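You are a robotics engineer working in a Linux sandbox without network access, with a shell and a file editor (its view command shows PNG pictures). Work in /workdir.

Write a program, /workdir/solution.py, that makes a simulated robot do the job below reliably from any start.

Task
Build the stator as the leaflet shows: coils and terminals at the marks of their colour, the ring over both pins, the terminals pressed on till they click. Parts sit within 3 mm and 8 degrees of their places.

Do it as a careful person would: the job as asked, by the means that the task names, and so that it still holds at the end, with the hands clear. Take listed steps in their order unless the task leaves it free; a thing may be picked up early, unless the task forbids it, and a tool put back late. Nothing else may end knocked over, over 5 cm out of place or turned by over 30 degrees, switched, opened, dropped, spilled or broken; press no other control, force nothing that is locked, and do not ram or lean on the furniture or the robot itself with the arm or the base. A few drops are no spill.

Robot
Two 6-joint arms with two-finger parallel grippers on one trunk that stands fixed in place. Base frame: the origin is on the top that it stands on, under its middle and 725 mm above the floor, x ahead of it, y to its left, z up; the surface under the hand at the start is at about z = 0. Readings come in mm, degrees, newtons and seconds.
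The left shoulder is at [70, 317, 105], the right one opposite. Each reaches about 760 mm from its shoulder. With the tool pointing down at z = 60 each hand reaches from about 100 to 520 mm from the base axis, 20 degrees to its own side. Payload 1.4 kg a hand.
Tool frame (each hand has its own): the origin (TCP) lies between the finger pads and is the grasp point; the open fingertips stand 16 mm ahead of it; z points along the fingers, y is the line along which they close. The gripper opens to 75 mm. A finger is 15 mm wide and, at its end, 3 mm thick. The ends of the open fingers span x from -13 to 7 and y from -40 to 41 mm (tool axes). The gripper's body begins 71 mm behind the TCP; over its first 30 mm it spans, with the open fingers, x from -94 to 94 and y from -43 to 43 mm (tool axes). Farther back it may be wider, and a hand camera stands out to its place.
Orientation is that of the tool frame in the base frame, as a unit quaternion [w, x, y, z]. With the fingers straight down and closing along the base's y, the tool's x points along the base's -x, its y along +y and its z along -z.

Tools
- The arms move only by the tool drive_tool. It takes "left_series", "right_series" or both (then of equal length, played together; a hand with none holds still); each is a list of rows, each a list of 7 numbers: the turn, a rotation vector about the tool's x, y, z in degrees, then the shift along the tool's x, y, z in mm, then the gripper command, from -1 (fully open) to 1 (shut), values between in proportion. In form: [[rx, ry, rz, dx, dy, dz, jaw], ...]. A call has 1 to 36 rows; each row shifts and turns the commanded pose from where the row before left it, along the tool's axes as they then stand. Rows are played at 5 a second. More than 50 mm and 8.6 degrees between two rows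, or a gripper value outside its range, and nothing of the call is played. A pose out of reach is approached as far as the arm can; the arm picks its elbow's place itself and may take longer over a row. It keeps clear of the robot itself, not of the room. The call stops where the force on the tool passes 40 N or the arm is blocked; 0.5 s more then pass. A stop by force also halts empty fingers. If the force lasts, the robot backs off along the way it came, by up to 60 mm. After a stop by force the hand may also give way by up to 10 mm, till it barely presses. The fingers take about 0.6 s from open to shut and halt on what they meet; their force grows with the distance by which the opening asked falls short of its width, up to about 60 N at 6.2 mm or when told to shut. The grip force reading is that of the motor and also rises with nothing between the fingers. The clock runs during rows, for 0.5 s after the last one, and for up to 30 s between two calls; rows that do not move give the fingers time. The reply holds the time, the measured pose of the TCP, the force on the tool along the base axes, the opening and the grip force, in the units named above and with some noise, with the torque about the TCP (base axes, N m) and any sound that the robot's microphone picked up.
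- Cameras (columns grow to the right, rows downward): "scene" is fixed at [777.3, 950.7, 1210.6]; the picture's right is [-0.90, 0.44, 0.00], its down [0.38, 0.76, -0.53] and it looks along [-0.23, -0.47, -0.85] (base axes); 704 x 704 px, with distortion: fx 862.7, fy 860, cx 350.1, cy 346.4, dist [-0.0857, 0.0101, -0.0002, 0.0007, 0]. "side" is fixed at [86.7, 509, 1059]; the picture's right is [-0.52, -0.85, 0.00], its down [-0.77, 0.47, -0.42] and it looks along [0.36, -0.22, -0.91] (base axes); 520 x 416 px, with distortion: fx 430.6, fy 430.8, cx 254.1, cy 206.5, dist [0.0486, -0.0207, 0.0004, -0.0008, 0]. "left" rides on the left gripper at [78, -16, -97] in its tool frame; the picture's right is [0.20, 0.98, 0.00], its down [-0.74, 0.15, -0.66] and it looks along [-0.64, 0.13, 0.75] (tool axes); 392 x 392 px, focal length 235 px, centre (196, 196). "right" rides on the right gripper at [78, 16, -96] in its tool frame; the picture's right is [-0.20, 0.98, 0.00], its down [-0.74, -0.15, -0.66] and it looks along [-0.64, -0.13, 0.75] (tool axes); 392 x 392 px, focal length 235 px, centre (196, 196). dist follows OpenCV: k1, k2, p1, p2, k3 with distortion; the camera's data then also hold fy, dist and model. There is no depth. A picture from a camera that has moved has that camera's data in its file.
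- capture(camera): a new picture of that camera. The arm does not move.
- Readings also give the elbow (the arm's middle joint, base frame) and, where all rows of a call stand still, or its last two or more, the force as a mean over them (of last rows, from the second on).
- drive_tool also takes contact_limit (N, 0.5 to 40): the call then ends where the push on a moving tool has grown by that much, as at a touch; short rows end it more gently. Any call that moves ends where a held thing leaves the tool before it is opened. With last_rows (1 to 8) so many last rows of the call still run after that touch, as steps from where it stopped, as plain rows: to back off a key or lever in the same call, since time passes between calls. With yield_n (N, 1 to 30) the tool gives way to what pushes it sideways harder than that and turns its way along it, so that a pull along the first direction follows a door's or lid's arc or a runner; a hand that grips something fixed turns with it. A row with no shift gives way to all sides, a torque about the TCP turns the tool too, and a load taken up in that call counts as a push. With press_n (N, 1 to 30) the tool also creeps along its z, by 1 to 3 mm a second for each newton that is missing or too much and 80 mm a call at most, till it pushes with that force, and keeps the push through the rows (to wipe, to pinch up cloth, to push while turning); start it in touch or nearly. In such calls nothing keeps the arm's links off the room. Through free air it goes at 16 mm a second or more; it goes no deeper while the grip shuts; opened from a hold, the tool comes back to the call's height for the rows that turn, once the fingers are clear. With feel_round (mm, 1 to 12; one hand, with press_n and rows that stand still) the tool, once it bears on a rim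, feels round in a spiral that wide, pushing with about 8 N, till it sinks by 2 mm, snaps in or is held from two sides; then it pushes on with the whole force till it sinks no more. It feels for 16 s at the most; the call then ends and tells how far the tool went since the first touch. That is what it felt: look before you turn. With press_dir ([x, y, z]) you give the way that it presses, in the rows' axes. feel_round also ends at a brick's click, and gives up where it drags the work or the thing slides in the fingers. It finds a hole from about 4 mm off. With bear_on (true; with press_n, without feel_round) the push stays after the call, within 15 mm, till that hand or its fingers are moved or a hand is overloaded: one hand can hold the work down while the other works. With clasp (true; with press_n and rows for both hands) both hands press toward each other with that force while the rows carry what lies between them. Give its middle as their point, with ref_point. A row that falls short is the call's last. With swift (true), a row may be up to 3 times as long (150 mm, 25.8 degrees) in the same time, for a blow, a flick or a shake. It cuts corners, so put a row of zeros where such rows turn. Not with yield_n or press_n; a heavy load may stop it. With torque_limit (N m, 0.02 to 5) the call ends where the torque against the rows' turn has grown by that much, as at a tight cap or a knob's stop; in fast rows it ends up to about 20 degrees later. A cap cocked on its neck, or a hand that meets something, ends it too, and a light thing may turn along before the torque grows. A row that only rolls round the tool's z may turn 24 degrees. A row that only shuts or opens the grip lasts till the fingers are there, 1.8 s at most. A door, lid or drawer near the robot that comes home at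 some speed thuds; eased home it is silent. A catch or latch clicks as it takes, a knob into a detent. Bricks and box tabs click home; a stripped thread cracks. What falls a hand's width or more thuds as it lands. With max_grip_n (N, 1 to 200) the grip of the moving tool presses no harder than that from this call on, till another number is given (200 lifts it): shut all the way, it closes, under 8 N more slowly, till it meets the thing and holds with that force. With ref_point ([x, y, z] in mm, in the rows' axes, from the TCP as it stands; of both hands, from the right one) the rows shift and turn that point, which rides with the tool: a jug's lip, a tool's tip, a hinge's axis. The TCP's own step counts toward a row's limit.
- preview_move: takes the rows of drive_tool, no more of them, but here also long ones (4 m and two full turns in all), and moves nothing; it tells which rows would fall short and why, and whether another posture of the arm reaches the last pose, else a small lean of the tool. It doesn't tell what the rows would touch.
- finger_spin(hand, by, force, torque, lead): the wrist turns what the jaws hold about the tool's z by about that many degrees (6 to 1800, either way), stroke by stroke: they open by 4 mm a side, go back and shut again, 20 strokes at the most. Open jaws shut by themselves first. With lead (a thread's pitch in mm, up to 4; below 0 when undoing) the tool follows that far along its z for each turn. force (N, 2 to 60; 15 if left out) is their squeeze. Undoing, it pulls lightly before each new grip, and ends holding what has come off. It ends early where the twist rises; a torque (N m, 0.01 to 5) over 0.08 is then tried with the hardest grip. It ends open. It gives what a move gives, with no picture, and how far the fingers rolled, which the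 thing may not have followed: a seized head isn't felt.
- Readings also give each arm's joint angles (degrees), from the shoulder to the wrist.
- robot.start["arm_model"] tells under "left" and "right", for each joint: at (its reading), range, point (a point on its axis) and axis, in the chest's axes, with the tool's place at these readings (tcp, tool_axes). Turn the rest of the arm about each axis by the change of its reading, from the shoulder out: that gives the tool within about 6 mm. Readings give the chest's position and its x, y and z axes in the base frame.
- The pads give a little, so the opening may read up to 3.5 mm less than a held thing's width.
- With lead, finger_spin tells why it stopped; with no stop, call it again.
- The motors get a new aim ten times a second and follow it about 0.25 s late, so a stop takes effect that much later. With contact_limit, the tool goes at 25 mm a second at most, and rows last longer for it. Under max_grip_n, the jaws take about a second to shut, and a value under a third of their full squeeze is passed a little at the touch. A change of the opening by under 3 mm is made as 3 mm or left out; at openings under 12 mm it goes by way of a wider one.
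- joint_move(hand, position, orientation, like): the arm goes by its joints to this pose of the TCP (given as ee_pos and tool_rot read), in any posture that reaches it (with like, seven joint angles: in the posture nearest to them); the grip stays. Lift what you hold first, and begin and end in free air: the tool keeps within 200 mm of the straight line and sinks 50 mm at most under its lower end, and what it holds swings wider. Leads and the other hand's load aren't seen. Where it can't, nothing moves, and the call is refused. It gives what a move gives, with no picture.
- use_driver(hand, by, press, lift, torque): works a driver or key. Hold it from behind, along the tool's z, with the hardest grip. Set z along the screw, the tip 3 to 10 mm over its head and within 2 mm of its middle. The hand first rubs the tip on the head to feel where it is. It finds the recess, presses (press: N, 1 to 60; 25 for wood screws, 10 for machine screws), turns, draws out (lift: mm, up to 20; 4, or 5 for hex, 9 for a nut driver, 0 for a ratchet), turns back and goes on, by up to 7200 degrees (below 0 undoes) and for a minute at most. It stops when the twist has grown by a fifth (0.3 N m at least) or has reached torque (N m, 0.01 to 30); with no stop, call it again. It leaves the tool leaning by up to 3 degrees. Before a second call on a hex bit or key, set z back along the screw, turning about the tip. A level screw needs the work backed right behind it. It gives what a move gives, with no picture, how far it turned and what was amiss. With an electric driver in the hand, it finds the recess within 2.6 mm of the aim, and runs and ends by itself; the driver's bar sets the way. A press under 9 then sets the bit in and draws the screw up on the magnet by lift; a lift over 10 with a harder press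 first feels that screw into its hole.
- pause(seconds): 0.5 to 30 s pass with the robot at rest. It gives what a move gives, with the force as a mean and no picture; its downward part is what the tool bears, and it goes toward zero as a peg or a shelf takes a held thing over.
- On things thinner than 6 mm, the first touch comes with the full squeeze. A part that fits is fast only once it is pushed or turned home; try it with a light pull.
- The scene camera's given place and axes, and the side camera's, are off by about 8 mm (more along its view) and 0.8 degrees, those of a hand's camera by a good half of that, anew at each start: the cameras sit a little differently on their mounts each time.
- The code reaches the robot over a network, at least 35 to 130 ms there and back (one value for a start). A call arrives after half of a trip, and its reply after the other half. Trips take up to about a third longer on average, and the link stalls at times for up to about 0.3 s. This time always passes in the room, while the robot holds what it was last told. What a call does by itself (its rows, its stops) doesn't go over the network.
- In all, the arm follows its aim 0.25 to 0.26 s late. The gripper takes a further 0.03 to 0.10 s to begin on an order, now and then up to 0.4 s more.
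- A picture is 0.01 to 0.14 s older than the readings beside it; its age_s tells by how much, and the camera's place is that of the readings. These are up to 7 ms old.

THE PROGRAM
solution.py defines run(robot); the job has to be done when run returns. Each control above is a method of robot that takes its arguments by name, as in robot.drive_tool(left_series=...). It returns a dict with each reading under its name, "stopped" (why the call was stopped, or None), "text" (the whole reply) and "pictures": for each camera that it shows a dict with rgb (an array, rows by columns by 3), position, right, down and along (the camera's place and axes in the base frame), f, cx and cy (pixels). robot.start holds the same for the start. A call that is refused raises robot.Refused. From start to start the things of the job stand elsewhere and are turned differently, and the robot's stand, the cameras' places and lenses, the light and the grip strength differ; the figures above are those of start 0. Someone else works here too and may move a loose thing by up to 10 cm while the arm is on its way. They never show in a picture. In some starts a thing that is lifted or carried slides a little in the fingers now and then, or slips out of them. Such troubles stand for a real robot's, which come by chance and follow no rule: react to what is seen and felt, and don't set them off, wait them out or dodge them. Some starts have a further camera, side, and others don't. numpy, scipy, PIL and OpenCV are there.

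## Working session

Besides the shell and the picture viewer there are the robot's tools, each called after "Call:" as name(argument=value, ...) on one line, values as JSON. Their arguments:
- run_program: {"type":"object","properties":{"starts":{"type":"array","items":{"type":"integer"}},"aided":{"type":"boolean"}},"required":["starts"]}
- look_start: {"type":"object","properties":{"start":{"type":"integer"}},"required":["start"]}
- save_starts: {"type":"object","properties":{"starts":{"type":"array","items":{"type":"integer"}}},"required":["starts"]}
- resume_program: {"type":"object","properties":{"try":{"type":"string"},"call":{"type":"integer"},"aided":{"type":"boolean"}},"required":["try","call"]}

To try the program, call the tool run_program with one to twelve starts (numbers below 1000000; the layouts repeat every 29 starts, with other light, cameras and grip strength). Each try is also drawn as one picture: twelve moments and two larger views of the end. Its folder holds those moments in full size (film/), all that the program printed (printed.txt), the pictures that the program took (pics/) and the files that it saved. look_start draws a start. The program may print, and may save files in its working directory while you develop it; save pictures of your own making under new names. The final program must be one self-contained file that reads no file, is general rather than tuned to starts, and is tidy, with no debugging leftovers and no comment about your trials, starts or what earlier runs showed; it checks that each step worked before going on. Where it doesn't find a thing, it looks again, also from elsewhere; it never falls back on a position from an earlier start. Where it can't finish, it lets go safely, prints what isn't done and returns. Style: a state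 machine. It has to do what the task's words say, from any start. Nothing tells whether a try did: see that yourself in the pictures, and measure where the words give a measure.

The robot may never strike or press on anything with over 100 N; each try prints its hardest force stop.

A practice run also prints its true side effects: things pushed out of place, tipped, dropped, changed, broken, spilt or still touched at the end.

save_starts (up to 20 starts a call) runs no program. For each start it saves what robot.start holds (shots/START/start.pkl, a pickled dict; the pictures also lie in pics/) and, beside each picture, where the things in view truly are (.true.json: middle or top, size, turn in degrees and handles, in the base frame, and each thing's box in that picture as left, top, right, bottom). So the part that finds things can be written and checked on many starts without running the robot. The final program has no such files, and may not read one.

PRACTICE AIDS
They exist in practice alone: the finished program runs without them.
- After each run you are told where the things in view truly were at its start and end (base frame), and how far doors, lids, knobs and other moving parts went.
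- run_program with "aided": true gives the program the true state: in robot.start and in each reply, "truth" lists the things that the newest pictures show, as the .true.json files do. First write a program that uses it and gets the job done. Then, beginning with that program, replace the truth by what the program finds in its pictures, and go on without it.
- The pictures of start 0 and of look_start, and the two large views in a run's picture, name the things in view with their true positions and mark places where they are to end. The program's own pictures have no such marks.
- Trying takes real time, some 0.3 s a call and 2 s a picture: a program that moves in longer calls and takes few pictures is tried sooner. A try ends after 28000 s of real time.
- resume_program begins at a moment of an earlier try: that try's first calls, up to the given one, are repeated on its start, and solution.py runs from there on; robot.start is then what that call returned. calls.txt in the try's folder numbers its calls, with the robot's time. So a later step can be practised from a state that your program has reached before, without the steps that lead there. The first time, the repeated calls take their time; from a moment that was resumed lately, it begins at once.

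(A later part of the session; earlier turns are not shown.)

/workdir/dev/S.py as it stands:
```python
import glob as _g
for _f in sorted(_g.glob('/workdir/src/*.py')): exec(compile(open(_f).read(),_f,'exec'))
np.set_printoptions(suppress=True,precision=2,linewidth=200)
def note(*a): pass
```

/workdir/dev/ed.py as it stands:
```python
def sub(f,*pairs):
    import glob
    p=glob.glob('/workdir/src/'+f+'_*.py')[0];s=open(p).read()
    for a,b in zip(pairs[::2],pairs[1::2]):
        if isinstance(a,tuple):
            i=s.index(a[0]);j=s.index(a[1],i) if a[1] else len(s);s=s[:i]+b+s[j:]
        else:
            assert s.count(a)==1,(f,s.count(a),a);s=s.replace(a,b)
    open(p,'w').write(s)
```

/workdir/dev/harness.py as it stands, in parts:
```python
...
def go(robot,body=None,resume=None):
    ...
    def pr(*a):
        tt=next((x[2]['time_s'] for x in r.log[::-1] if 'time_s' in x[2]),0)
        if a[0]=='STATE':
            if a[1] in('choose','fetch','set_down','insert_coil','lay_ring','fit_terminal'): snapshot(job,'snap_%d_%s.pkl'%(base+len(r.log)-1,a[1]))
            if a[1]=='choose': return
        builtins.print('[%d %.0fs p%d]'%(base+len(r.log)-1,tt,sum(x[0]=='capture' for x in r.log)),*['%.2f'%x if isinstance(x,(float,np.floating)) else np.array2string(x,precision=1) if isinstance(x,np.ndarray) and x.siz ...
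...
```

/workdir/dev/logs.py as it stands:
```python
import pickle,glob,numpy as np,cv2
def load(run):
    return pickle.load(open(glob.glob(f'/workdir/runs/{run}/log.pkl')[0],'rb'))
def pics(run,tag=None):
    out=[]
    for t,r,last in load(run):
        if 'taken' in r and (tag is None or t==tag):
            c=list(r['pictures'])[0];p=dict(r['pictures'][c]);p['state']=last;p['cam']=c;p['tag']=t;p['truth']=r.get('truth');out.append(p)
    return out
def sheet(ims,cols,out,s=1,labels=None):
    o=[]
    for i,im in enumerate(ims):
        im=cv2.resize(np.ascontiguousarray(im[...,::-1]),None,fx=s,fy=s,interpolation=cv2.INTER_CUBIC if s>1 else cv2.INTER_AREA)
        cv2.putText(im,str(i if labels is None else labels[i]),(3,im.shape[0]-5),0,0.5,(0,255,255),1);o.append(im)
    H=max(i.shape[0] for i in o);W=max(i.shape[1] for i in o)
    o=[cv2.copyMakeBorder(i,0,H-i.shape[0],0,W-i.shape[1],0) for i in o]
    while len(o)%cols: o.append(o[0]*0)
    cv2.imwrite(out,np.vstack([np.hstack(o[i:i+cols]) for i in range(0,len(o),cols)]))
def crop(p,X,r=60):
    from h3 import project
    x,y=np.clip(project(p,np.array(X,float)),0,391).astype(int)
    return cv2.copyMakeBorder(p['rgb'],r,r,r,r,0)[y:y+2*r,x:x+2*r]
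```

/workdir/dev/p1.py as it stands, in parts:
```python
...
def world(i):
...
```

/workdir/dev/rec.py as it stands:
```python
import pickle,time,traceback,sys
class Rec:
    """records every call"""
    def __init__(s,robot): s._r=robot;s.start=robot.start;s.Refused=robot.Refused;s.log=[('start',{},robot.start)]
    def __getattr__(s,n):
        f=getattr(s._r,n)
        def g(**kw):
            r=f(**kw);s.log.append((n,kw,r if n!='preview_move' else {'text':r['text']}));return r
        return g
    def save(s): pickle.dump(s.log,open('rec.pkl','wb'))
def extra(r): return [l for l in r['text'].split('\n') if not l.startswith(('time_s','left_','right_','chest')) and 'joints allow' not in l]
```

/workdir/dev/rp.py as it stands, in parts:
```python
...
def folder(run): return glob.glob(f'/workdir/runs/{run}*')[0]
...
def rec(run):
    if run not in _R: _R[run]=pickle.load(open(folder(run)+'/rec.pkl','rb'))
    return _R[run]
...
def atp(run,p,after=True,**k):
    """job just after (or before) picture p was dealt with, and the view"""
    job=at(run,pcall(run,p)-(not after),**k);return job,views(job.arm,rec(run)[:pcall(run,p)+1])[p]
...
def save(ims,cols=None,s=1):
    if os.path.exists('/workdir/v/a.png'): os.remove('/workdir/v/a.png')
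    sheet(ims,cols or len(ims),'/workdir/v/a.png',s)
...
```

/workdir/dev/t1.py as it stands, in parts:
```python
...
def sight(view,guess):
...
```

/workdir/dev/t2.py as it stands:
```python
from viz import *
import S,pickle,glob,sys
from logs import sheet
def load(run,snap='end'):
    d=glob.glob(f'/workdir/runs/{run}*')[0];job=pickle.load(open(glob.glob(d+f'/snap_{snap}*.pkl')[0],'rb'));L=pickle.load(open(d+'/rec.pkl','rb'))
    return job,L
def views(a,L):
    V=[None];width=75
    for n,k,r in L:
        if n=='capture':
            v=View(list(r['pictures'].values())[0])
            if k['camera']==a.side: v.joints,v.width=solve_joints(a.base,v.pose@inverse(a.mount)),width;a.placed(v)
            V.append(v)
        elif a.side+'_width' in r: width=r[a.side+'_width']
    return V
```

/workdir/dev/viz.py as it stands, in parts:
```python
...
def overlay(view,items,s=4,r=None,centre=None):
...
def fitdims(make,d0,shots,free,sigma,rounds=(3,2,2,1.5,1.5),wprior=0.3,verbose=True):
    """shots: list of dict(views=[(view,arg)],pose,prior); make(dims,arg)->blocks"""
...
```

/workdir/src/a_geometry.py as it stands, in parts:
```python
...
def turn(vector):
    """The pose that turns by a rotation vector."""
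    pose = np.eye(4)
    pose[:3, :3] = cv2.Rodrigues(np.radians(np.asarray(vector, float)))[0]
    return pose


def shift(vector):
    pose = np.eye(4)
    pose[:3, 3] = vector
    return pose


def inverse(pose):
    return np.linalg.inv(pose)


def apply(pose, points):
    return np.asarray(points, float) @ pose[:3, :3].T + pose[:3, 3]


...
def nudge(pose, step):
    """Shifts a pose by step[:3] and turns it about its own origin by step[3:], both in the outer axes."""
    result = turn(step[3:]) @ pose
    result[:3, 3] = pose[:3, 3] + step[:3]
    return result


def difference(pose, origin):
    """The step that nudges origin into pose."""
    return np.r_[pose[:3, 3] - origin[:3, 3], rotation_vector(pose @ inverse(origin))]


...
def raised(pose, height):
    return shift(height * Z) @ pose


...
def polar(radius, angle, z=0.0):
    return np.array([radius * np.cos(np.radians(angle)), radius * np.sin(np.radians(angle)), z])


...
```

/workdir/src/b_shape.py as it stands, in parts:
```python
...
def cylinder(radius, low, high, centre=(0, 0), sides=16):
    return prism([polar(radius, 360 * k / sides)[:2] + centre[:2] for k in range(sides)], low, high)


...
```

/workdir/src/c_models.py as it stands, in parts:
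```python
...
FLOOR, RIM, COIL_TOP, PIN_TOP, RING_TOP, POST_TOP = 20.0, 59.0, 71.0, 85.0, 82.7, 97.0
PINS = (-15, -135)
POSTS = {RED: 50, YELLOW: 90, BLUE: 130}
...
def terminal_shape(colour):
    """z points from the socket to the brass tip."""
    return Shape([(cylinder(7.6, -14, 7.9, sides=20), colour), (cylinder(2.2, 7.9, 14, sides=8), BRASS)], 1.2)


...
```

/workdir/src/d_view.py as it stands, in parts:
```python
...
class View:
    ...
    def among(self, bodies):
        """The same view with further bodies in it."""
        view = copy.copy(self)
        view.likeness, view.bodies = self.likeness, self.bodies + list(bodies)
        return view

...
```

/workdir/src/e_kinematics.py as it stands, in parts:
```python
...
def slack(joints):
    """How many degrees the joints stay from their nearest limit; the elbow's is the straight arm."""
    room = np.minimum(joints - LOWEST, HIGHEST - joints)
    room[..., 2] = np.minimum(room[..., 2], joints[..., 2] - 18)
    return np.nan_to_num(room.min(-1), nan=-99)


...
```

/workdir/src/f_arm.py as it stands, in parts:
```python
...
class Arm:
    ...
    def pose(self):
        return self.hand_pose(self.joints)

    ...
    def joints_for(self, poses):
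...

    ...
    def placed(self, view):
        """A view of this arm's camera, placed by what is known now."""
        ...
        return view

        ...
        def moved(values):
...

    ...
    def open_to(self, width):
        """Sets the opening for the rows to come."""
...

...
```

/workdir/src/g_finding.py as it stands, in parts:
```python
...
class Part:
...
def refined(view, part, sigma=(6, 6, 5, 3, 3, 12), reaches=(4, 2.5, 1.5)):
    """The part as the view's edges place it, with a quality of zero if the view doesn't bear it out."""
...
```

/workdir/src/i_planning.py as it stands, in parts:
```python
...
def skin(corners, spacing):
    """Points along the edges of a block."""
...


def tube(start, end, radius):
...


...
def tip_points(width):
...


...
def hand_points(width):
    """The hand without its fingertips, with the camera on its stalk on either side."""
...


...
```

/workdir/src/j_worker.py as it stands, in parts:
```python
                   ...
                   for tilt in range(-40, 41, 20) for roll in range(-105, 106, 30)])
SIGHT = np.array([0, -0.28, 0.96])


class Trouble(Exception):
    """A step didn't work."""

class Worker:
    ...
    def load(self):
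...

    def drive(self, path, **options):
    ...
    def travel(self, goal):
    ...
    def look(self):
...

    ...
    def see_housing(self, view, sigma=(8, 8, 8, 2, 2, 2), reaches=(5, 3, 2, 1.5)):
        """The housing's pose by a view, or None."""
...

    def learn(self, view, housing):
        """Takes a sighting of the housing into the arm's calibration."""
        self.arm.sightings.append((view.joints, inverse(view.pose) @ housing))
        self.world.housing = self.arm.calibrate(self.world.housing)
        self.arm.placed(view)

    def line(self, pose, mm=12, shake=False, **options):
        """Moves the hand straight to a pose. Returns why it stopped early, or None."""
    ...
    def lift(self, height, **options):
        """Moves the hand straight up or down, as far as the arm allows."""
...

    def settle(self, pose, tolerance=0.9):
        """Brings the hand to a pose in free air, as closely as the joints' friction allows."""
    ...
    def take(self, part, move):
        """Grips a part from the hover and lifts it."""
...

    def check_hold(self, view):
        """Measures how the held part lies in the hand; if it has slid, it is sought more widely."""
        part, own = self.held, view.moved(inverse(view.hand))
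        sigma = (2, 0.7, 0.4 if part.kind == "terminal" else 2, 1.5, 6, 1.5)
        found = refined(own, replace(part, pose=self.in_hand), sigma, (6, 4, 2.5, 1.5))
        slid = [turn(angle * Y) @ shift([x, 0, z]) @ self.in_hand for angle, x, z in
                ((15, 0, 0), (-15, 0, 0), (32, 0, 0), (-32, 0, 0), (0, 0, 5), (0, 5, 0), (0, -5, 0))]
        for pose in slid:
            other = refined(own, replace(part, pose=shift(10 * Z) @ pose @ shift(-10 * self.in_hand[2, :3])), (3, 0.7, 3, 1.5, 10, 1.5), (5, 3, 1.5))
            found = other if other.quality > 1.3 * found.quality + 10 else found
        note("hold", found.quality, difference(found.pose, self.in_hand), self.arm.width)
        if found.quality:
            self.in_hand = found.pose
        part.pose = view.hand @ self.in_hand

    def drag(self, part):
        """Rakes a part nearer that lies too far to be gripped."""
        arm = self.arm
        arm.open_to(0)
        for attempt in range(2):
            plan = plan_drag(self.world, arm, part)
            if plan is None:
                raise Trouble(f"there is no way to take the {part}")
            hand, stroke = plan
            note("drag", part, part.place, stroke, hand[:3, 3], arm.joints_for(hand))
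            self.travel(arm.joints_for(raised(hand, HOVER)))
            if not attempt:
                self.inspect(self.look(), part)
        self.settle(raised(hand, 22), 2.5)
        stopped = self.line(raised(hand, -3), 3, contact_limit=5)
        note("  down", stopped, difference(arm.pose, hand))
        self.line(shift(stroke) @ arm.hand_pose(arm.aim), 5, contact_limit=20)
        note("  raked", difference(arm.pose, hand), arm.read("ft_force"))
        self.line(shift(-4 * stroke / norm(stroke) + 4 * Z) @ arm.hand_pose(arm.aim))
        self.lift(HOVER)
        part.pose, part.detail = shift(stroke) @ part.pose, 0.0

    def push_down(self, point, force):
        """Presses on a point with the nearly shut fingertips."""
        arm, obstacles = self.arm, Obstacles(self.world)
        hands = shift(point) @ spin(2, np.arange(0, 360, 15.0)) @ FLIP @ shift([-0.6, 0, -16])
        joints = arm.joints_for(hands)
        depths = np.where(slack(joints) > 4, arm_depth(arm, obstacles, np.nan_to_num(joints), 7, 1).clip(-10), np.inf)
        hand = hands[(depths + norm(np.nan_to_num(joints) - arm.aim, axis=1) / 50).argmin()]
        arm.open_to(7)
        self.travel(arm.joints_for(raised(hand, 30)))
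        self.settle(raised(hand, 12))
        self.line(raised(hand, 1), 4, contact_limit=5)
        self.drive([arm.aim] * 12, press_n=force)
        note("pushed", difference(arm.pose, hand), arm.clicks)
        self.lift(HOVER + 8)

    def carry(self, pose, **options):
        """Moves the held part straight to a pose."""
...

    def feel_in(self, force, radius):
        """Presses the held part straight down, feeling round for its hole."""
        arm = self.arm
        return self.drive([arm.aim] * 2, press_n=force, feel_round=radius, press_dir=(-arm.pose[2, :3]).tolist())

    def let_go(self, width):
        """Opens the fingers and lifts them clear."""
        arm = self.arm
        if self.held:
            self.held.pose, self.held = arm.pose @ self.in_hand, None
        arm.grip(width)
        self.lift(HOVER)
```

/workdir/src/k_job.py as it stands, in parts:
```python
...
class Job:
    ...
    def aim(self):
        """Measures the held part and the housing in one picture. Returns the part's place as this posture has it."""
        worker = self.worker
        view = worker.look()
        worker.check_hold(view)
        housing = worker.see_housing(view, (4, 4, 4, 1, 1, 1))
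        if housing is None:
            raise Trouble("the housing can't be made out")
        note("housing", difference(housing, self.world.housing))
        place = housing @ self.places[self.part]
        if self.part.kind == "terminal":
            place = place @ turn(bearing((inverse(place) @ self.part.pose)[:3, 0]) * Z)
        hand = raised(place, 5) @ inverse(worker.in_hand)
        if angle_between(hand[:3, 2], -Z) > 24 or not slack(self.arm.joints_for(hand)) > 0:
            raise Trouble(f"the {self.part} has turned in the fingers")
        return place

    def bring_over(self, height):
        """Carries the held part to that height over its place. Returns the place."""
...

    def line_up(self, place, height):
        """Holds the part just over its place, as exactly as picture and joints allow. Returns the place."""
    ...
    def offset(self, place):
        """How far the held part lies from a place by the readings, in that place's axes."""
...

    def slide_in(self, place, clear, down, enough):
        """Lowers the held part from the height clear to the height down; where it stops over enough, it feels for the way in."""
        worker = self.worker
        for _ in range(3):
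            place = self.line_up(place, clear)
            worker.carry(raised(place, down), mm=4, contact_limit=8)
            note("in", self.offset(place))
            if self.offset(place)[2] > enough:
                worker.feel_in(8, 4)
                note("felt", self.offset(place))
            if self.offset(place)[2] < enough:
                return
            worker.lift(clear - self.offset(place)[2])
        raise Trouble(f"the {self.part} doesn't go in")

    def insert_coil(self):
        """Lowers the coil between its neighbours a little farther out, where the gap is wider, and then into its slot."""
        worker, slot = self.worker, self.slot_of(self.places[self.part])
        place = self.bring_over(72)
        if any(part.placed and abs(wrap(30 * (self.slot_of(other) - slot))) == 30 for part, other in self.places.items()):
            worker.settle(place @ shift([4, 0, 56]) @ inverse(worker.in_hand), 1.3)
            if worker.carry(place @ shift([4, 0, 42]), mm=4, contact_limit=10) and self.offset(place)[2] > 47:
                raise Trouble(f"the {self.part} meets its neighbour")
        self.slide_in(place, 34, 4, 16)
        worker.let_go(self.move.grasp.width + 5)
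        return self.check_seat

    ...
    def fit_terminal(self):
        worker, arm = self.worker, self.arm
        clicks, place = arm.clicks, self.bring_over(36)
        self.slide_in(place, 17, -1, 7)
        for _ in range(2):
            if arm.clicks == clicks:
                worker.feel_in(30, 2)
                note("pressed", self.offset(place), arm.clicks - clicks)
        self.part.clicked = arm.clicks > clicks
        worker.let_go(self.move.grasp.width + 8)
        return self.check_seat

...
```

View /workdir/v/a.png

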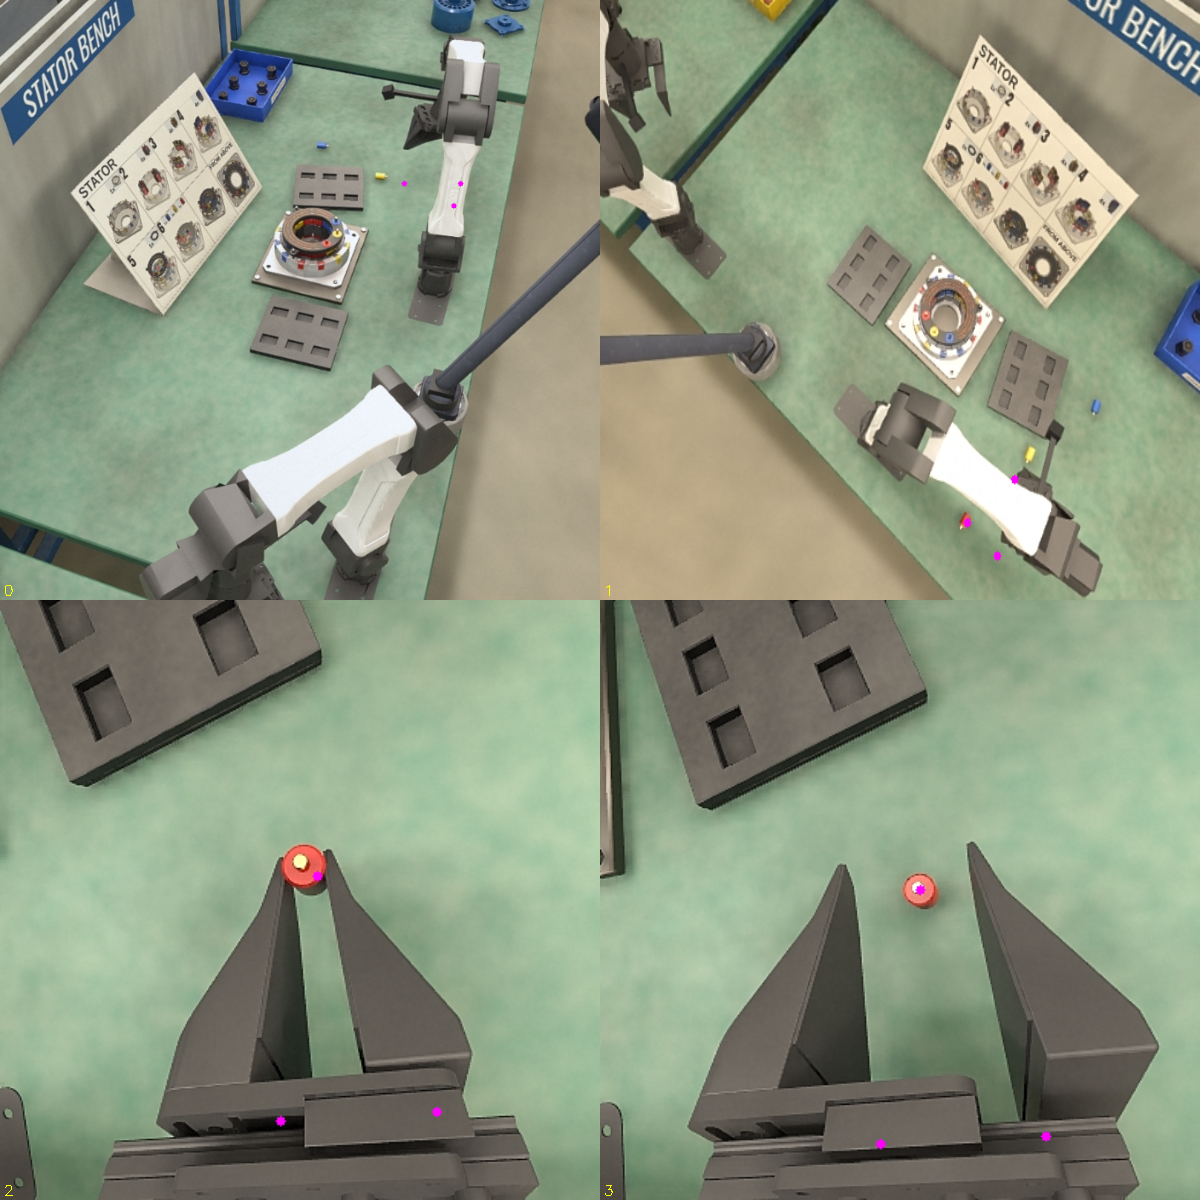

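```bash
cd /workdir; ls runs/021_start3/snap_8[0-4]*; cat > solution.py <<'E'
import sys;sys.path.insert(0,'/workdir/dev')
from harness import *
def body(job,pr):
    w,arm,part=job.worker,job.arm,job.part
    def truth():
        t=job.robot.log[-1][2].get('truth') or []
        return [(x['name'][:3],x['centre'],x['tilt']) for x in t if 'terminal' in x['name']]
    place=job.bring_over(36);place=job.line_up(place,17)
    keep=w.in_hand.copy()
    ax=arm.pose[:3,0]*[1,1,0];ax/=norm(ax);ay=np.cross(Z,ax)
    pr('axes',ax,ay,place[:3,3])
    for dx,dy in [(0,0),(1.5,0),(3,0),(4.5,0),(-1.5,0),(-3,0),(-4.5,0),(0,2),(0,-2)]:
        p=shift(dx*ax+dy*ay)@place
        w.settle(raised(p,17)@inverse(keep),0.6)
        w.look();t0=truth()
        w.line(raised(p,5)@inverse(keep),mm=4,contact_limit=8)
        g=difference(arm.pose@keep,place)
        w.look();t1=truth()
        pr('SCAN',dx,dy,np.array([g[:3]@ax,g[:3]@ay,g[2]]),t0[-1:],t1[-1:])
        if g[2]>8:
            w.drive([arm.aim]*6,press_n=5,bear_on=True,press_dir=(-arm.pose[2,:3]).tolist())
            g=difference(arm.pose@keep,place);w.look()
            pr('   pressed',np.array([g[:3]@ax,g[:3]@ay,g[2]]),truth()[-1:])
        w.lift(18-g[2])
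    pr(truth())
def run(robot): go(robot,body,resume=('021_start3',847,'fit_terminal'))
E
```

```text
runs/021_start3/snap_805_choose.pkl
runs/021_start3/snap_805_fetch.pkl
runs/021_start3/snap_818_set_down.pkl
runs/021_start3/snap_831_choose.pkl
runs/021_start3/snap_831_fetch.pkl
runs/021_start3/snap_847_fit_terminal.pkl
```

Call:
resume_program(try="021_start3", call=847, aided=true)

```text
start 3: the program ran to its end; ended at 1192 s after 86 calls; force stops 1, the hardest at 40 N; side effects: sg blue is still touched; picture: runs/022_start3/film.png
truly, at the start (base frame, mm): red coil middle [281.0, -66.0, 31.0], turned -88.0 degrees; red coil middle [386.0, -473.0, 31.0], turned -76.0 degrees; yellow coil middle [283.0, -136.0, 31.0], turned -88.0 degrees; yellow coil middle [290.0, -498.0, 31.0], turned -76.0 degrees; blue coil middle [231.0, -67.0, 31.0], turned -88.0 degrees; blue coil middle [404.0, -541.0, 31.0], turned -76.0 degrees; red coil middle [151.0, -456.0, 26.0], turned -168.0 degrees; red coil middle [233.0, -137.0, 31.0], turned -88.0 degrees; yellow coil middle [355.0, -554.0, 31.0], turned -76.0 degrees; yellow coil middle [427.0, -44.0, 26.0], turned 89.0 degrees; blue coil middle [338.0, -486.0, 31.0], turned -76.0 degrees; blue coil middle [426.0, -151.0, 26.0], turned 1.0 degrees; connection ring middle [363.0, 209.0, 13.0], turned -81.0 degrees; red terminal middle [63.0, -544.0, 8.0], turned -1.0 degrees; yellow terminal middle [339.0, -717.0, 8.0], turned 30.0 degrees; blue terminal middle [403.0, -659.0, 8.0], turned 11.0 degrees
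truly, at the end (base frame, mm): red coil middle [294.0, -254.0, 46.0], turned 120.0 degrees; red coil middle [346.0, -346.0, 46.0], turned -60.0 degrees; yellow coil middle [267.0, -300.0, 46.0], turned -179.0 degrees; yellow coil middle [373.0, -300.0, 46.0], turned 0.0 degrees; blue coil middle [294.0, -346.0, 46.0], turned -120.0 degrees; blue coil middle [346.0, -255.0, 46.0], turned 59.0 degrees; red coil middle [320.0, -352.0, 46.0], turned -90.0 degrees; red coil middle [320.0, -247.0, 46.0], turned 89.0 degrees; yellow coil middle [366.0, -327.0, 46.0], turned -30.0 degrees; yellow coil middle [275.0, -273.0, 46.0], turned 151.0 degrees; blue coil middle [275.0, -326.0, 46.0], turned -150.0 degrees; blue coil middle [366.0, -274.0, 46.0], turned 30.0 degrees; connection ring middle [320.0, -294.0, 84.0], turned -90.0 degrees; red terminal middle [281.0, -268.0, 99.0], turned 84.0 degrees; yellow terminal middle [269.0, -300.0, 99.0], turned 13.0 degrees; blue terminal middle [283.0, -329.0, 112.0], turned -61.0 degrees
```

```bash
cd /workdir; grep -v -E "settle|STOPPED" runs/022_start3/log.txt | cut -c1-200
```

```text
[851 1094s p1] hold 31.88 [ 0.  0.  0. -0. -0.  0.] 13.90
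[851 1094s p1] housing [-0.   0.1 -0.3 -0.1  0.1  0.1]
[854 1097s p2] hold 31.23 [-0.  -0.   0.  -0.   0.1  0. ] 13.90
[854 1097s p2] housing [ 0.  -0.   0.1 -0.1  0.3 -0.1]
[854 1097s p2] lined up [ 0.4 -0.5 17.3  0.  -0.  -0. ]
[854 1097s p2] axes [-0.5  0.9 -0. ] [-0.9 -0.5  0. ] [ 300.6 -331.1   99.4]
[858 1102s p4] SCAN 0 0 [-0.   0.5  9.9] [('blu', [281.0, -330.0, 118.0], 3)] [('blu', [281.0, -330.0, 111.0], 2)]
[860 1103s p5]    pressed [0.1 0.5 9.9] [('blu', [281.0, -330.0, 111.0], 2)]
[867 1113s p7] SCAN 1.50 0 [ 0.4 -0.4  9.9] [('blu', [280.0, -329.0, 118.0], 3)] [('blu', [281.0, -329.0, 111.0], 2)]
[869 1115s p8]    pressed [ 0.7 -0.6 10. ] [('blu', [281.0, -329.0, 111.0], 2)]
[876 1124s p10] SCAN 3 0 [ 3.3 -0.2 10.2] [('blu', [279.0, -327.0, 117.0], 2)] [('blu', [279.0, -327.0, 111.0], 2)]
[878 1126s p11]    pressed [ 2.9  0.2 10.1] [('blu', [279.0, -327.0, 111.0], 2)]
[885 1135s p13] SCAN 4.50 0 [ 5.1  0.4 10.1] [('blu', [279.0, -326.0, 117.0], 2)] [('blu', [278.0, -326.0, 111.0], 2)]
[887 1137s p14]    pressed [ 5.2  0.3 10.1] [('blu', [278.0, -326.0, 111.0], 2)]
[894 1146s p16] SCAN -1.50 0 [-1.9  0.2  9.8] [('blu', [282.0, -331.0, 118.0], 2)] [('blu', [282.0, -331.0, 111.0], 2)]
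[896 1148s p17]    pressed [-1.5  0.   9.8] [('blu', [281.0, -331.0, 111.0], 2)]
[903 1157s p19] SCAN -3 0 [-4.4 -1.1  9.7] [('blu', [283.0, -333.0, 118.0], 2)] [('blu', [284.0, -333.0, 111.0], 2)]
[905 1159s p20]    pressed [-4.  -1.4  9.7] [('blu', [284.0, -333.0, 111.0], 2)]
[912 1168s p22] SCAN -4.50 0 [-4.9  0.   9. ] [('blu', [282.0, -333.0, 117.0], 3)] [('blu', [283.0, -334.0, 109.0], 2)]
[914 1170s p23]    pressed [-4.2  1.3 -1. ] [('blu', [282.0, -334.0, 100.0], 2)]
[921 1178s p25] SCAN 0 2 [ 0.3  2.2 10. ] [('blu', [279.0, -331.0, 117.0], 2)] [('blu', [279.0, -331.0, 111.0], 2)]
[923 1179s p26]    pressed [0.3 2.1 9.8] [('blu', [279.0, -331.0, 111.0], 2)]
[930 1189s p28] SCAN 0 -2 [-0.5 -2.7  9.8] [('blu', [282.0, -329.0, 117.0], 2)] [('blu', [283.0, -330.0, 111.0], 2)]
[932 1190s p29]    pressed [-0.4 -2.7  9.8] [('blu', [283.0, -329.0, 111.0], 2)]
[933 1192s p29] [('red', [281.0, -268.0, 99.0], 0), ('yel', [269.0, -300.0, 99.0], 0), ('blu', [283.0, -329.0, 112.0], 2)]
[933 1192s p29] end real 110 cpu 3
```

```bash
cd /workdir/dev; cat > x.py <<'E'
from rp import *
job=pickle.load(open(folder('022')+'/snap_end.pkl','rb'));L=rec('022');arm=job.arm;w=job.worker;part=job.part
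V=views(arm,L);T=[None]+[r for n,k,r in L if n=='capture']
ring=[p for p in job.world.parts if p.kind=='ring'][0]
nominal=inverse(job.move.grasp.pose)
print(difference(w.in_hand,nominal))
for p in (2,4,5,7,10,13,16,19,22,23,25,28):
    v=V[p];v.width=14;arm.placed(v)
    part.pose=v.hand@w.in_hand
    H=w.see_housing(v,(4,4,4,1,1,1))
    r=refined(v.among([(q.shape,q.pose) for q in job.world.parts if q.kind=='terminal']),replace(ring,pose=H@shift(COIL_TOP*Z)),(1,1,1,0.5,0.5,1),(3,2,1.5))
    out=[]
    for sig in (6,0.5):
      pose=v.hand@nudge(nominal,np.r_[difference(w.in_hand,nominal)[:3],0,0,0])
      f=refined(v,replace(part,pose=pose),(1,1,1,sig,sig,sig),(3,2,1.5));pose=f.pose
      for base in (H@shift(COIL_TOP*Z),r.pose):
        post=apply(base,polar(51,130,26));b=apply(pose,[0,0,-14]);ray=b-v.pose[:3,3];b=b+ray*(post[2]-b[2])/ray[2]
        out.append((b-post)[:2].round(1))
    t=[x['centre'] for x in T[p]['truth'] if x['name']=='blue terminal']
    print(p,difference(r.pose,H@shift(COIL_TOP*Z)).round(1),round(r.quality),round(f.quality),*out,np.array(t[0])-[281,-333,0])
E
python3 x.py
```

```text
[-2.71 -0.16 -0.25  0.12 -2.67  0.  ]
2 [-0.  -0.6  0.5  0.   0.1  0.1] 440 21 [ 2.  -3.1] [ 1.7 -1.9] [ 1.8 -2.7] [ 1.5 -1.5] [  0.   3. 118.]
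4 [-0.  -0.7  0.5  0.1  0.   0. ] 375 0 [-1.  3.] [-1.2  4.1] [-1.4  3.9] [-1.6  5. ] [  0.   3. 111.]
5 [ 0.  -0.6  0.6  0.1  0.1  0.2] 384 0 [-0.9  2.9] [-1.3  4.2] [-1.3  3.8] [-1.7  5.1] [  0.   3. 111.]
7 [ 0.  -0.6  0.6  0.1  0.1 -0. ] 362 0 [-0.8  3.6] [-1.   4.7] [-1.2  4.5] [-1.5  5.6] [  0.   4. 111.]
10 [ 0.1 -0.4  0.5 -0.   0.1  0.1] 384 0 [-2.3  5.5] [-2.7  6.4] [-2.7  6.5] [-3.1  7.5] [ -2.   6. 111.]
13 [-0.1 -0.6  0.6  0.3  0.   0.1] 414 0 [-3.6  7.2] [-3.7  8.3] [-3.9  8.2] [-4.1  9.3] [ -3.   7. 111.]
16 [-0.1 -0.8  0.4  0.2 -0.1  0.2] 388 0 [-0.2  1.6] [-0.3  2.7] [-0.6  2.4] [-0.6  3.6] [  1.   2. 111.]
19 [ 0.  -0.4  0.5 -0.2  0.1  0.1] 419 0 [ 2.5 -0.3] [2.1 0.8] [2.2 0.6] [1.8 1.7] [  3.   0. 111.]
22 [-0.  -0.6  0.6  0.1  0.1  0.3] 333 0 [0.9 0.3] [0.5 1.6] [0.5 1.2] [0.1 2.5] [  2.  -1. 109.]
23 [-0.1 -0.7  0.3  0.  -0.2  0.4] 313 0 [-4.   9.2] [-4.2 10.3] [-4.4  9.8] [-4.5 10.9] [  1.  -1. 100.]
25 [-0.4 -0.9  0.4  0.1 -0.1 -0.1] 414 0 [-3.2  1.6] [-2.8  2.7] [-3.7  2.5] [-3.2  3.7] [ -2.   2. 111.]
28 [-0.2 -0.5  0.7  0.2  0.2 -0.1] 380 0 [1.7 3.4] [1.7 4.6] [1.2 4.4] [1.1 5.5] [  2.   3. 111.]
```

```bash
cd /workdir/dev; cat > x.py <<'E'
from rp import *
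import re
run='021_start3';shots=[]
ps=[113,114,117,118,123,126,127,132,135,136,140,141,148,152,153,224,225,233,234]
for p in ps:
    job,v=atp(run,p);t=job.part
    shots.append(dict(views=[(v.among([]),t.colour)],pose=t.pose.copy(),prior=t.pose.copy(),sigma=(3,3,0.7,.3,.3,10),p=p))
pickle.dump(shots,open('tsh.pkl','wb'))
E
python3 x.py; cat > x.py <<'E'
from rp import *
shots=pickle.load(open('tsh.pkl','rb'))
def make(d,c):
    return [(cylinder(d['r'],-14,d['top']-d['b'],sides=20)+cylinder(d['r']-d['b'],d['top']-d['b']-1,d['top'],sides=20),c),(cylinder(d['rt'],d['top'],d['tip'],sides=8),BRASS)]
def make0(d,c):
    return [(cylinder(d['r'],-14,d['top'],sides=20),c),(cylinder(d['rt'],d['top'],d['tip'],sides=8),BRASS)]
d=dict(r=7.6,top=7.9,b=0.8,rt=2.2,tip=14)
for sub in (shots,[s for s in shots if abs(s['pose'][2,2])<.5],[s for s in shots if abs(s['pose'][2,2])>.5]):
    e=fitdims(make0,d,copy.deepcopy(sub),['r','top'],None)
ims=[]
for s in shots:
    v,c=s['views'][0];ims.append(overlay(v,[(terminal_shape(c),s['pose'])],7,22))
save(ims[:15],5)
E
python3 x.py
```

```text
19 / 19 share 0.79 r=7.62(0.02) top=7.16(0.08)
9 / 9 share 0.77 r=7.59(0.03) top=7.98(0.11)
10 / 10 share 0.80 r=7.63(0.03) top=6.97(0.12)
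```

View /workdir/v/a.png

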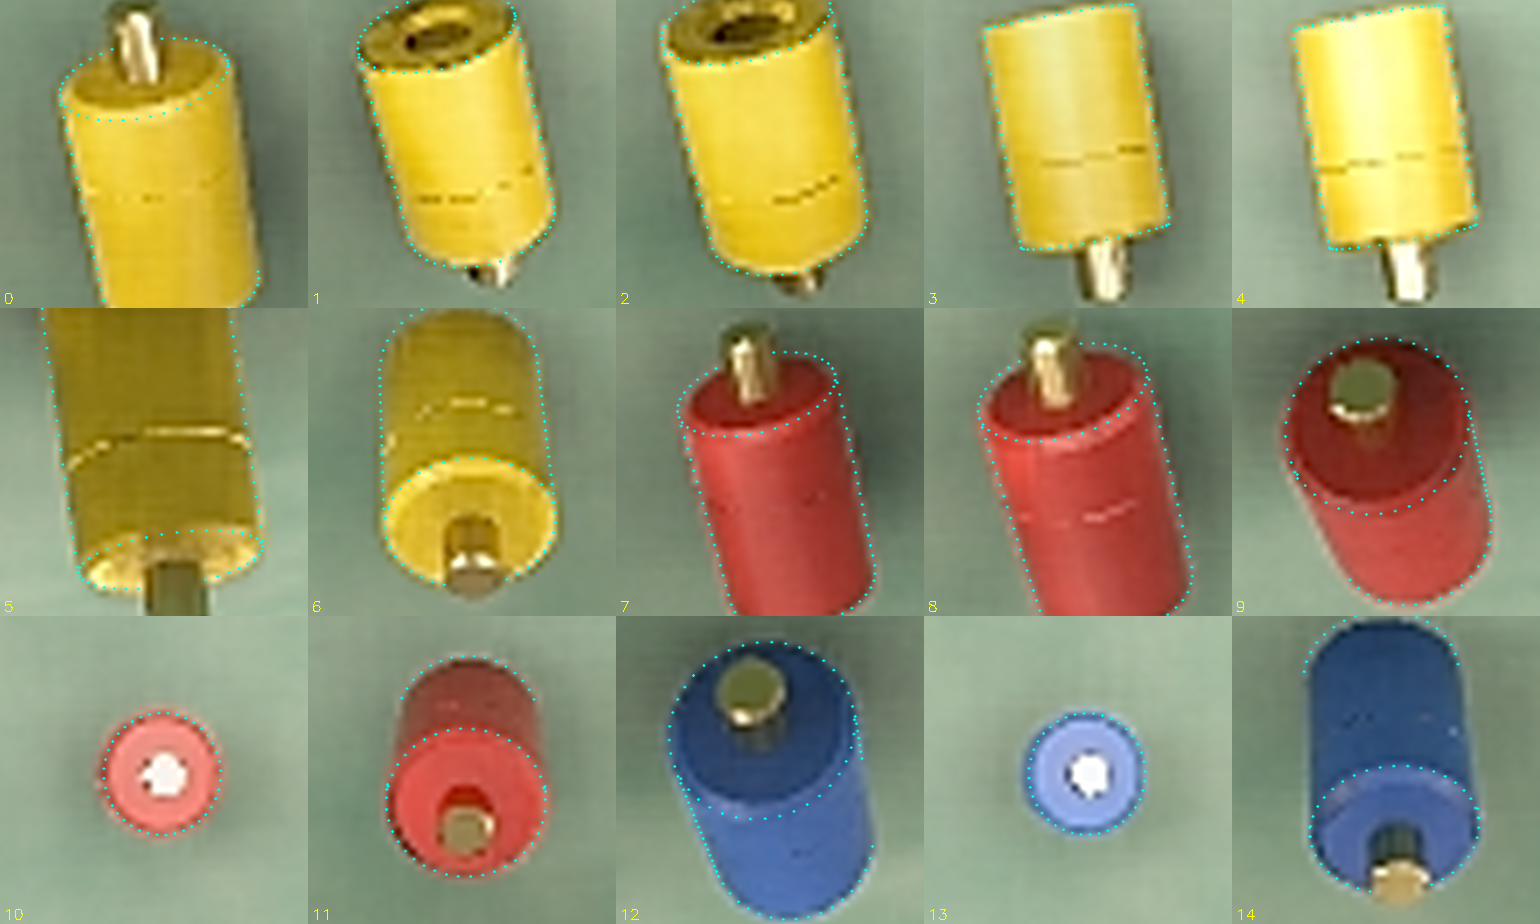

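```bash
cd /workdir/dev; cat > x.py <<'E'
from ed import sub
sub('c','cylinder(7.6, -14, 7.9, sides=20), colour), (cylinder(2.2, 7.9, 14','cylinder(7.6, -14, 7.1, sides=20), colour), (cylinder(2.2, 7.1, 14')
sub('j',('    def check_hold(self, view):','    def drag(self'),'''    def check_hold(self, view):
        """Measures how the held part lies in the hand; if it has slid or swung about the fingertips, it is sought more widely."""
        part, own = self.held, view.moved(inverse(view.hand))
        found = refined(own, replace(part, pose=self.in_hand), HOLD_SPREADS[part.kind], (6, 4, 2.5, 1.5))
        slides = [turn(angle * Y) for angle in (15, -15, 32, -32)] + [shift(5 * way) for way in (Z, X, -X)]
        slides += [turn(angle * Z) for angle in (4, -4, 8, -8) if part.kind == "ring"]
        for slide in slides:
            pose = shift(10 * Z) @ slide @ shift(-10 * Z) @ self.in_hand
            other = refined(own, replace(part, pose=pose), 1.5 * np.array(HOLD_SPREADS[part.kind]), (6, 4, 2.5, 1.5))
            found = other if other.quality > 1.3 * found.quality + 10 else found
        note("hold", found.quality, difference(found.pose, self.in_hand), self.arm.width)
        if found.quality:
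            self.in_hand = found.pose
        part.pose = view.hand @ self.in_hand

    def correct_range(self, height):
        """Where a touch has told the held part's height, shifts it there along the camera's line of sight."""
        hand = self.arm.pose
        ray = self.in_hand[:3, 3] - self.arm.eye[:3, 3]
        gap = np.clip(height - (hand @ self.in_hand)[2, 3], -6, 6)
        self.in_hand = shift(ray * gap / (hand[2, :3] @ ray)) @ self.in_hand

''',
'''SIGHT = np.array([0, -0.28, 0.96])
''','''SIGHT = np.array([0, -0.28, 0.96])

# How far a part may lie from where it is thought to be in the fingers: shifts and turns in the tool's axes.
HOLD_SPREADS = {"coil": (2, 0.7, 2, 1.5, 6, 1.5), "terminal": (2, 0.7, 0.4, 0.7, 1.5, 0.7), "ring": (4, 2, 3, 3, 6, 4)}
''',
('    def feel_in(self','    def let_go('),'''    def press(self, force, rows, **options):
        """Presses straight down, for as long as that many rows take."""
        arm = self.arm
        self.drive([arm.aim] * rows, press_n=force, press_dir=(-arm.pose[2, :3]).tolist(), **options)

''',
'''        self.drive([arm.aim] * 12, press_n=force)
''','''        self.press(force, 12)
''')
sub('k','''        place = housing @ self.places[self.part]
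        if self.part.kind == "terminal":
            place = place @ turn''','''        place = housing @ self.places[self.part]
        if self.part.kind == "terminal":
            place = worker.see_ring(view, housing) @ shift(-COIL_TOP * Z) @ self.places[self.part]
            place = place @ turn''',
('    def slide_in(self','    def insert_coil'),'''    def slide_in(self, place, clear, down, enough):
        """Lowers the held part from the height clear to the height down; where it stops over enough, it feels for the way in."""
        worker = self.worker
        for attempt in range(4):
            place = self.line_up(place, clear)
            worker.carry(raised(place, down), mm=4, contact_limit=8)
            note("in", self.offset(place))
            if self.offset(place)[2] > enough:
                worker.press(5, 6)
                note("leant", self.offset(place))
            if self.offset(place)[2] > enough and self.part.kind == "terminal" and not attempt:
                worker.correct_range(place[2, 3] + SOCKET_DEPTH)
            elif self.offset(place)[2] > enough:
                worker.press(8, 2, feel_round=3 + attempt)
                note("felt", self.offset(place))
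            if self.offset(place)[2] < enough:
                return
            worker.lift(clear + 4 - self.offset(place)[2])
        raise Trouble(f"the {self.part} doesn't go in")

''',
'''        self.slide_in(place, 17, -1, 7)
        for _ in range(2):
            if arm.clicks == clicks:
                worker.feel_in(30, 2)
''','''        self.slide_in(place, 16, -1, 6)
        for force in (15, 25, 30):
            if arm.clicks == clicks:
                worker.press(force, 8)
''')
sub('c','PINS = (-15','SOCKET_DEPTH = 12.0\nPINS = (-15')
sub('j','''    def learn(self, view, housing):''','''    def see_ring(self, view, housing):
        """The pose of the ring on the housing by a view; it has some play on its pins."""
        ring = Part("ring", RED, housing @ shift(COIL_TOP * Z))
        terminals = [(part.shape, part.pose) for part in self.world.parts if part.kind == "terminal"]
        found = refined(view.among(terminals), ring, (1, 1, 1, 0.5, 0.5, 1), (3, 2, 1.5))
        return found.pose if found.sure else ring.pose

    def learn(self, view, housing):''')
E
python3 x.py; cd ..; cat > solution.py <<'E'
import sys;sys.path.insert(0,'/workdir/dev')
from harness import *
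def body(job,pr):
    w,arm,part=job.worker,job.arm,job.part
    w.in_hand=inverse(job.move.grasp.pose)
    w.check_hold(w.look())
    st=job.fit_terminal();pr(st.__name__);st=st();pr(st.__name__)
    arm.open_to(14)
    for lean in (30,38,46,54,-45,-55,-65):
        R=turn(-90*Z)@turn(lean*X)@turn(-90*Z)@FLIP
        R=turn(-lean*Y)@FLIP@turn(180*Z)
        for yaw in (0,180,-90,90):
            h=shift([205,-588,0])@turn(yaw*Z)@R
            d=-h[2,:3];sup=max((hand_points(14)@d).max(),(tip_points(14)@d).max())
            h=raised(h,sup)
            if slack(arm.joints_for(raised(h,-5)))>3 and slack(arm.joints_for(raised(h,40)))>3: break
        else: continue
        try:
            w.travel(arm.joints_for(raised(h,40)));w.settle(raised(h,22),2)
            s=w.line(raised(h,-12),3,contact_limit=5);z=arm.pose[2,3]
            w.press(4,4)
            pr('HEEL',lean,yaw,-arm.pose[2,:3],'model',sup,'tips',(tip_points(14)@d).max(),'true',z,arm.pose[2,3],bool(s));w.lift(40)
        except Trouble as e: pr(e)
def run(robot): go(robot,body,resume=('021_start3',847,'fit_terminal'))
E
```

```text
(no output)
```

Call:
resume_program(try="021_start3", call=847)

```text
start 3: the program ran to its end; ended at 1200 s after 95 calls; force stops 0; side effects: none; picture: runs/023_start3/film.png
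truly, at the start (base frame, mm): red coil middle [281.0, -66.0, 31.0], turned -88.0 degrees; red coil middle [386.0, -473.0, 31.0], turned -76.0 degrees; yellow coil middle [283.0, -136.0, 31.0], turned -88.0 degrees; yellow coil middle [290.0, -498.0, 31.0], turned -76.0 degrees; blue coil middle [231.0, -67.0, 31.0], turned -88.0 degrees; blue coil middle [404.0, -541.0, 31.0], turned -76.0 degrees; red coil middle [151.0, -456.0, 26.0], turned -168.0 degrees; red coil middle [233.0, -137.0, 31.0], turned -88.0 degrees; yellow coil middle [355.0, -554.0, 31.0], turned -76.0 degrees; yellow coil middle [427.0, -44.0, 26.0], turned 89.0 degrees; blue coil middle [338.0, -486.0, 31.0], turned -76.0 degrees; blue coil middle [426.0, -151.0, 26.0], turned 1.0 degrees; connection ring middle [363.0, 209.0, 13.0], turned -81.0 degrees; red terminal middle [63.0, -544.0, 8.0], turned -1.0 degrees; yellow terminal middle [339.0, -717.0, 8.0], turned 30.0 degrees; blue terminal middle [403.0, -659.0, 8.0], turned 11.0 degrees
truly, at the end (base frame, mm): red coil middle [294.0, -254.0, 46.0], turned 120.0 degrees; red coil middle [346.0, -346.0, 46.0], turned -60.0 degrees; yellow coil middle [267.0, -300.0, 46.0], turned -179.0 degrees; yellow coil middle [373.0, -300.0, 46.0], turned 0.0 degrees; blue coil middle [294.0, -346.0, 46.0], turned -120.0 degrees; blue coil middle [346.0, -255.0, 46.0], turned 59.0 degrees; red coil middle [320.0, -352.0, 46.0], turned -90.0 degrees; red coil middle [320.0, -247.0, 46.0], turned 89.0 degrees; yellow coil middle [366.0, -327.0, 46.0], turned -30.0 degrees; yellow coil middle [275.0, -273.0, 46.0], turned 151.0 degrees; blue coil middle [275.0, -326.0, 46.0], turned -150.0 degrees; blue coil middle [366.0, -274.0, 46.0], turned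 30.0 degrees; connection ring middle [320.0, -294.0, 84.0], turned -90.0 degrees; red terminal middle [281.0, -268.0, 99.0], turned 84.0 degrees; yellow terminal middle [269.0, -301.0, 99.0], turned 13.0 degrees; blue terminal middle [281.0, -333.0, 99.0], turned -61.0 degrees
```

```bash
cd /workdir; grep -v -E "settle|STOPPED" runs/023_start3/log.txt | cut -c1-200
```

```text
[848 1090s p1] hold 22.29 [-3.2 -0.2 -0.1 -0.  -0.4  0. ] 13.90
[852 1095s p2] hold 32.59 [-0.  -0.  -0.  -0.  -0.2  0. ] 13.90
[852 1095s p2] housing [-0.2  0.7 -0.4  0.   0.1  0. ]
[855 1098s p3] hold 28.06 [ 0.1  0.  -0.  -0.   0.2 -0. ] 13.90
[855 1098s p3] housing [-0.1 -0.6  0.  -0.2  0.3 -0.2]
[856 1101s p3] lined up [ 0.3 -0.1 15.7 -0.1  0.1  0. ]
[858 1102s p3] in [ 1.2  1.8 10.2 -0.   0.1 -0.1]
[859 1104s p3] leant [ 0.4  0.7  9.5 -0.4  0.3 -0. ]
[863 1110s p4] hold 28.86 [-0.5 -0.   0.1  0.  -1.3  0. ] 13.90
[863 1110s p4] housing [-0.3 -1.1 -0.  -0.2  0.3 -0.2]
[865 1115s p4] lined up [ 0.5 -0.1 15.6 -0.1  0.  -0.2]
[867 1116s p4] in [ 0.5 -0.5  1.4 -0.   0.   0. ]
[868 1119s p4] pressed [-1.   1.   0.6 -1.4  1.1  0.1] 1
[871 1122s p4] check_seat
[872 1122s p5] MEASURE blue terminal [-0.   0.5  0.2 -0.5 -0.6  0.1] [35, 22, 0, 0]
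[872 1122s p5] choose
[880 1134s p5] HEEL 30 0 [-0.5 -0.   0.9] model 16.53 tips 16.53 true 20.07 19.55 True
[890 1144s p5] HEEL 38 0 [-0.6 -0.   0.8] model 15.90 tips 15.90 true 19.25 18.77 True
[900 1154s p5] HEEL 46 0 [-0.7 -0.   0.7] model 24.60 tips 14.96 true 33.15 33.04 True
[910 1164s p5] HEEL 54 0 [-0.8 -0.   0.6] model 40.05 tips 17.10 true 47.06 46.21 True
[920 1178s p5] HEEL -45 180 [0.7 0.  0.7] model 15.91 tips 15.91 true 19.36 19.00 True
[930 1189s p5] HEEL -55 180 [0.8 0.  0.6] model 23.28 tips 14.50 true 25.93 25.56 True
[940 1199s p5] HEEL -65 180 [0.9 0.  0.4] model 44.40 tips 12.65 true 51.00 50.62 True
[942 1200s p5] end real 65 cpu 3
```

```bash
cd /workdir/dev; python3 - <<'E'
from ed import sub
sub('i','skin(box(-92, 8, side * width / 2, side * (width / 2 + 25), -70, -60), 14)','skin(box(-92, 8, side * width / 2, side * (width / 2 + 25), -70, -51), 14)','tube([78, -30, -100], [78, 30, -100], 17)','tube([78, -30, -100], [78, 30, -100], 20)')
E
ls ../runs/021_start1 | tail -8; cat ../runs/021_start1/printed.txt | tail -5; tail -5 ../runs/021_start1/log.txt | cut -c1-200;  tail -3 ../runs/021_start1/calls.txt | cut -c1-200; ./lg 021_start7 255 345 | head -60
```

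```text
snap_343_fetch.pkl
snap_55_choose.pkl
snap_55_fetch.pkl
snap_67_insert_coil.pkl
snap_80_choose.pkl
snap_80_fetch.pkl
snap_96_insert_coil.pkl
solution.py
[339 429s p68] in [-0.3 -0.1  4.2 -0.3 -0.2  0. ]
[342 432s p68] STATE check_seat
[343 432s p69] MEASURE yellow coil [-0.5 -0.   0.2  0.3  0.7  0.2] [99, 99, 28, 18, 19, 30]
[343 432s p69] STATE fetch
[343 432s p69] take yellow coil [628.4 284.6  25.6] [-0. -0.  1.] -143.53 200.99 grasp 87 None 10.02 [245.2 122.8 -44.5  19.9 -39.8  21.7]
345 433.6 s preview_move
346 436.3 s drive_tool
347 436.4 s capture
[256 330s p58] hold 121.64 [-1.1 -0.2  0.9  0.  -0.7  0.1] 31.60
[259 332s p58] set down False [ 0.1  0.5  0.5  0.1 -0.2 -0.1] [-0.3  0.1  2.1]
[264 337s p59] take yellow coil [ 227.1 -675.1   26.4] [ 0. -0.  1.] -140.30 143.05 grasp 15 0 1.47 [  3.4   5.4  26.6  -7.  -59.2 -81.8]
[267 342s p60] take yellow coil [ 227.3 -676.2   26.9] [ 0. -0.  1.] -140.29 232.57 grasp 15 0 -0.12 [ 0.1 -1.4  0.5  0.3 -0.3  0. ]
[273 350s p60] shut 17.90 50.7 [-0.6  0.2  0.9]
[275 352s p60] STOPPED row 5 (right hand): the held thing left the tool; the commanded pose is now the measured one [ 0.9 -0.3 -0.4]
[275 352s p60] PRINT Trouble: the yellow coil has slipped out.
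[275 352s p60] STATE recover
[277 354s p60] STATE search
[277 354s p60] STATE survey
[283 358s p63] survey [ 236. -668.    0.] 17 15
[286 362s p64] survey [  12. -540.    0.] 18 16
[289 368s p65] survey [340. -60.   0.] 18 17
[289 368s p65] take yellow coil [344.8 -45.9  25.6] [ 0. -0.  1.] 83.78 55.70 grasp 12 0 1.20 [  19.2  -11.4  -26.7   22.3  -15.5 -149.9]
[292 373s p66] take yellow coil [344.9 -44.8  24.3] [0. 0. 1.] 83.58 199.69 grasp 12 0 -0.43 [ 0.3  1.2 -1.3  0.   0.3 -0.2]
[298 380s p66] shut 17.90 51.2 [0.1 0.3 1.3]
[301 382s p67] hold 204.04 [ 0.3  0.1 -0.3 -0.4  0.1 -0.3] 17.90
[301 382s p67] in hand [ 0.4  0.1 -1.  -0.4  0.1 -0.3]
[301 382s p67] STATE insert_coil
[303 383s p67] STOPPED a posture is barred [-0.4  0.5 -1.3]
[303 383s p67] PRINT Trouble: there is no clear way.
[303 383s p67] STATE recover
[306 386s p68] hold 194.00 [-0.   0.  -0.   0.  -0.1 -0. ] 17.90
[306 386s p68] STATE set_down
[309 392s p69] hold 189.29 [-0.   0.  -0.1  0.   0.2 -0.1] 17.90
[312 395s p69] STOPPED row 4 (right hand) [-0.1  0.4 -1.2]
[312 395s p69] set down True [-0.9  0.9  6.1 -0.1  0.3 -0.1] [-0.1  0.4 -1.2]
[317 400s p70] take yellow coil [ 224.9 -674.1   27. ] [ 0. -0.  1.] -140.01 183.46 grasp 15 0 1.42 [213.8 -33.   -3.7  -9.5  -2.6  40.4]
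[321 404s p71] take yellow coil [ 225.7 -673.5   26.8] [ 0. -0.  1.] -139.96 194.82 grasp 15 0 -0.12 [ 0.8  0.3 -0.2  0.3 -0.1  0. ]
[327 412s p71] shut 17.90 51.2 [0.1 0.5 1.5]
[330 414s p72] hold 166.29 [ 0.8 -0.3 -0.5  0.3 -0.1 -0.3] 17.90
[330 414s p72] in hand [ 1.3 -0.3 -0.2  0.3 -0.1 -0.3]
[330 414s p72] STATE insert_coil
[330 414s p72] PRINT Trouble: a pose is out of reach.
[330 414s p72] STATE recover
[333 416s p73] hold 160.76 [ 0.1  0.  -0.1 -0.  -0.  -0.1] 17.90
[333 416s p73] STATE set_down
[337 421s p74] hold 211.21 [-0.1 -0.  -0.2 -0.1  0.3  0.3] 17.90
[341 424s p74] STOPPED row 5 (right hand) [ 0.1 -0.3  0.4]
[341 424s p74] set down True [-0.9  1.3  0.1  0.3  0.   0. ] [ 0.1 -0.3  0.4]
```

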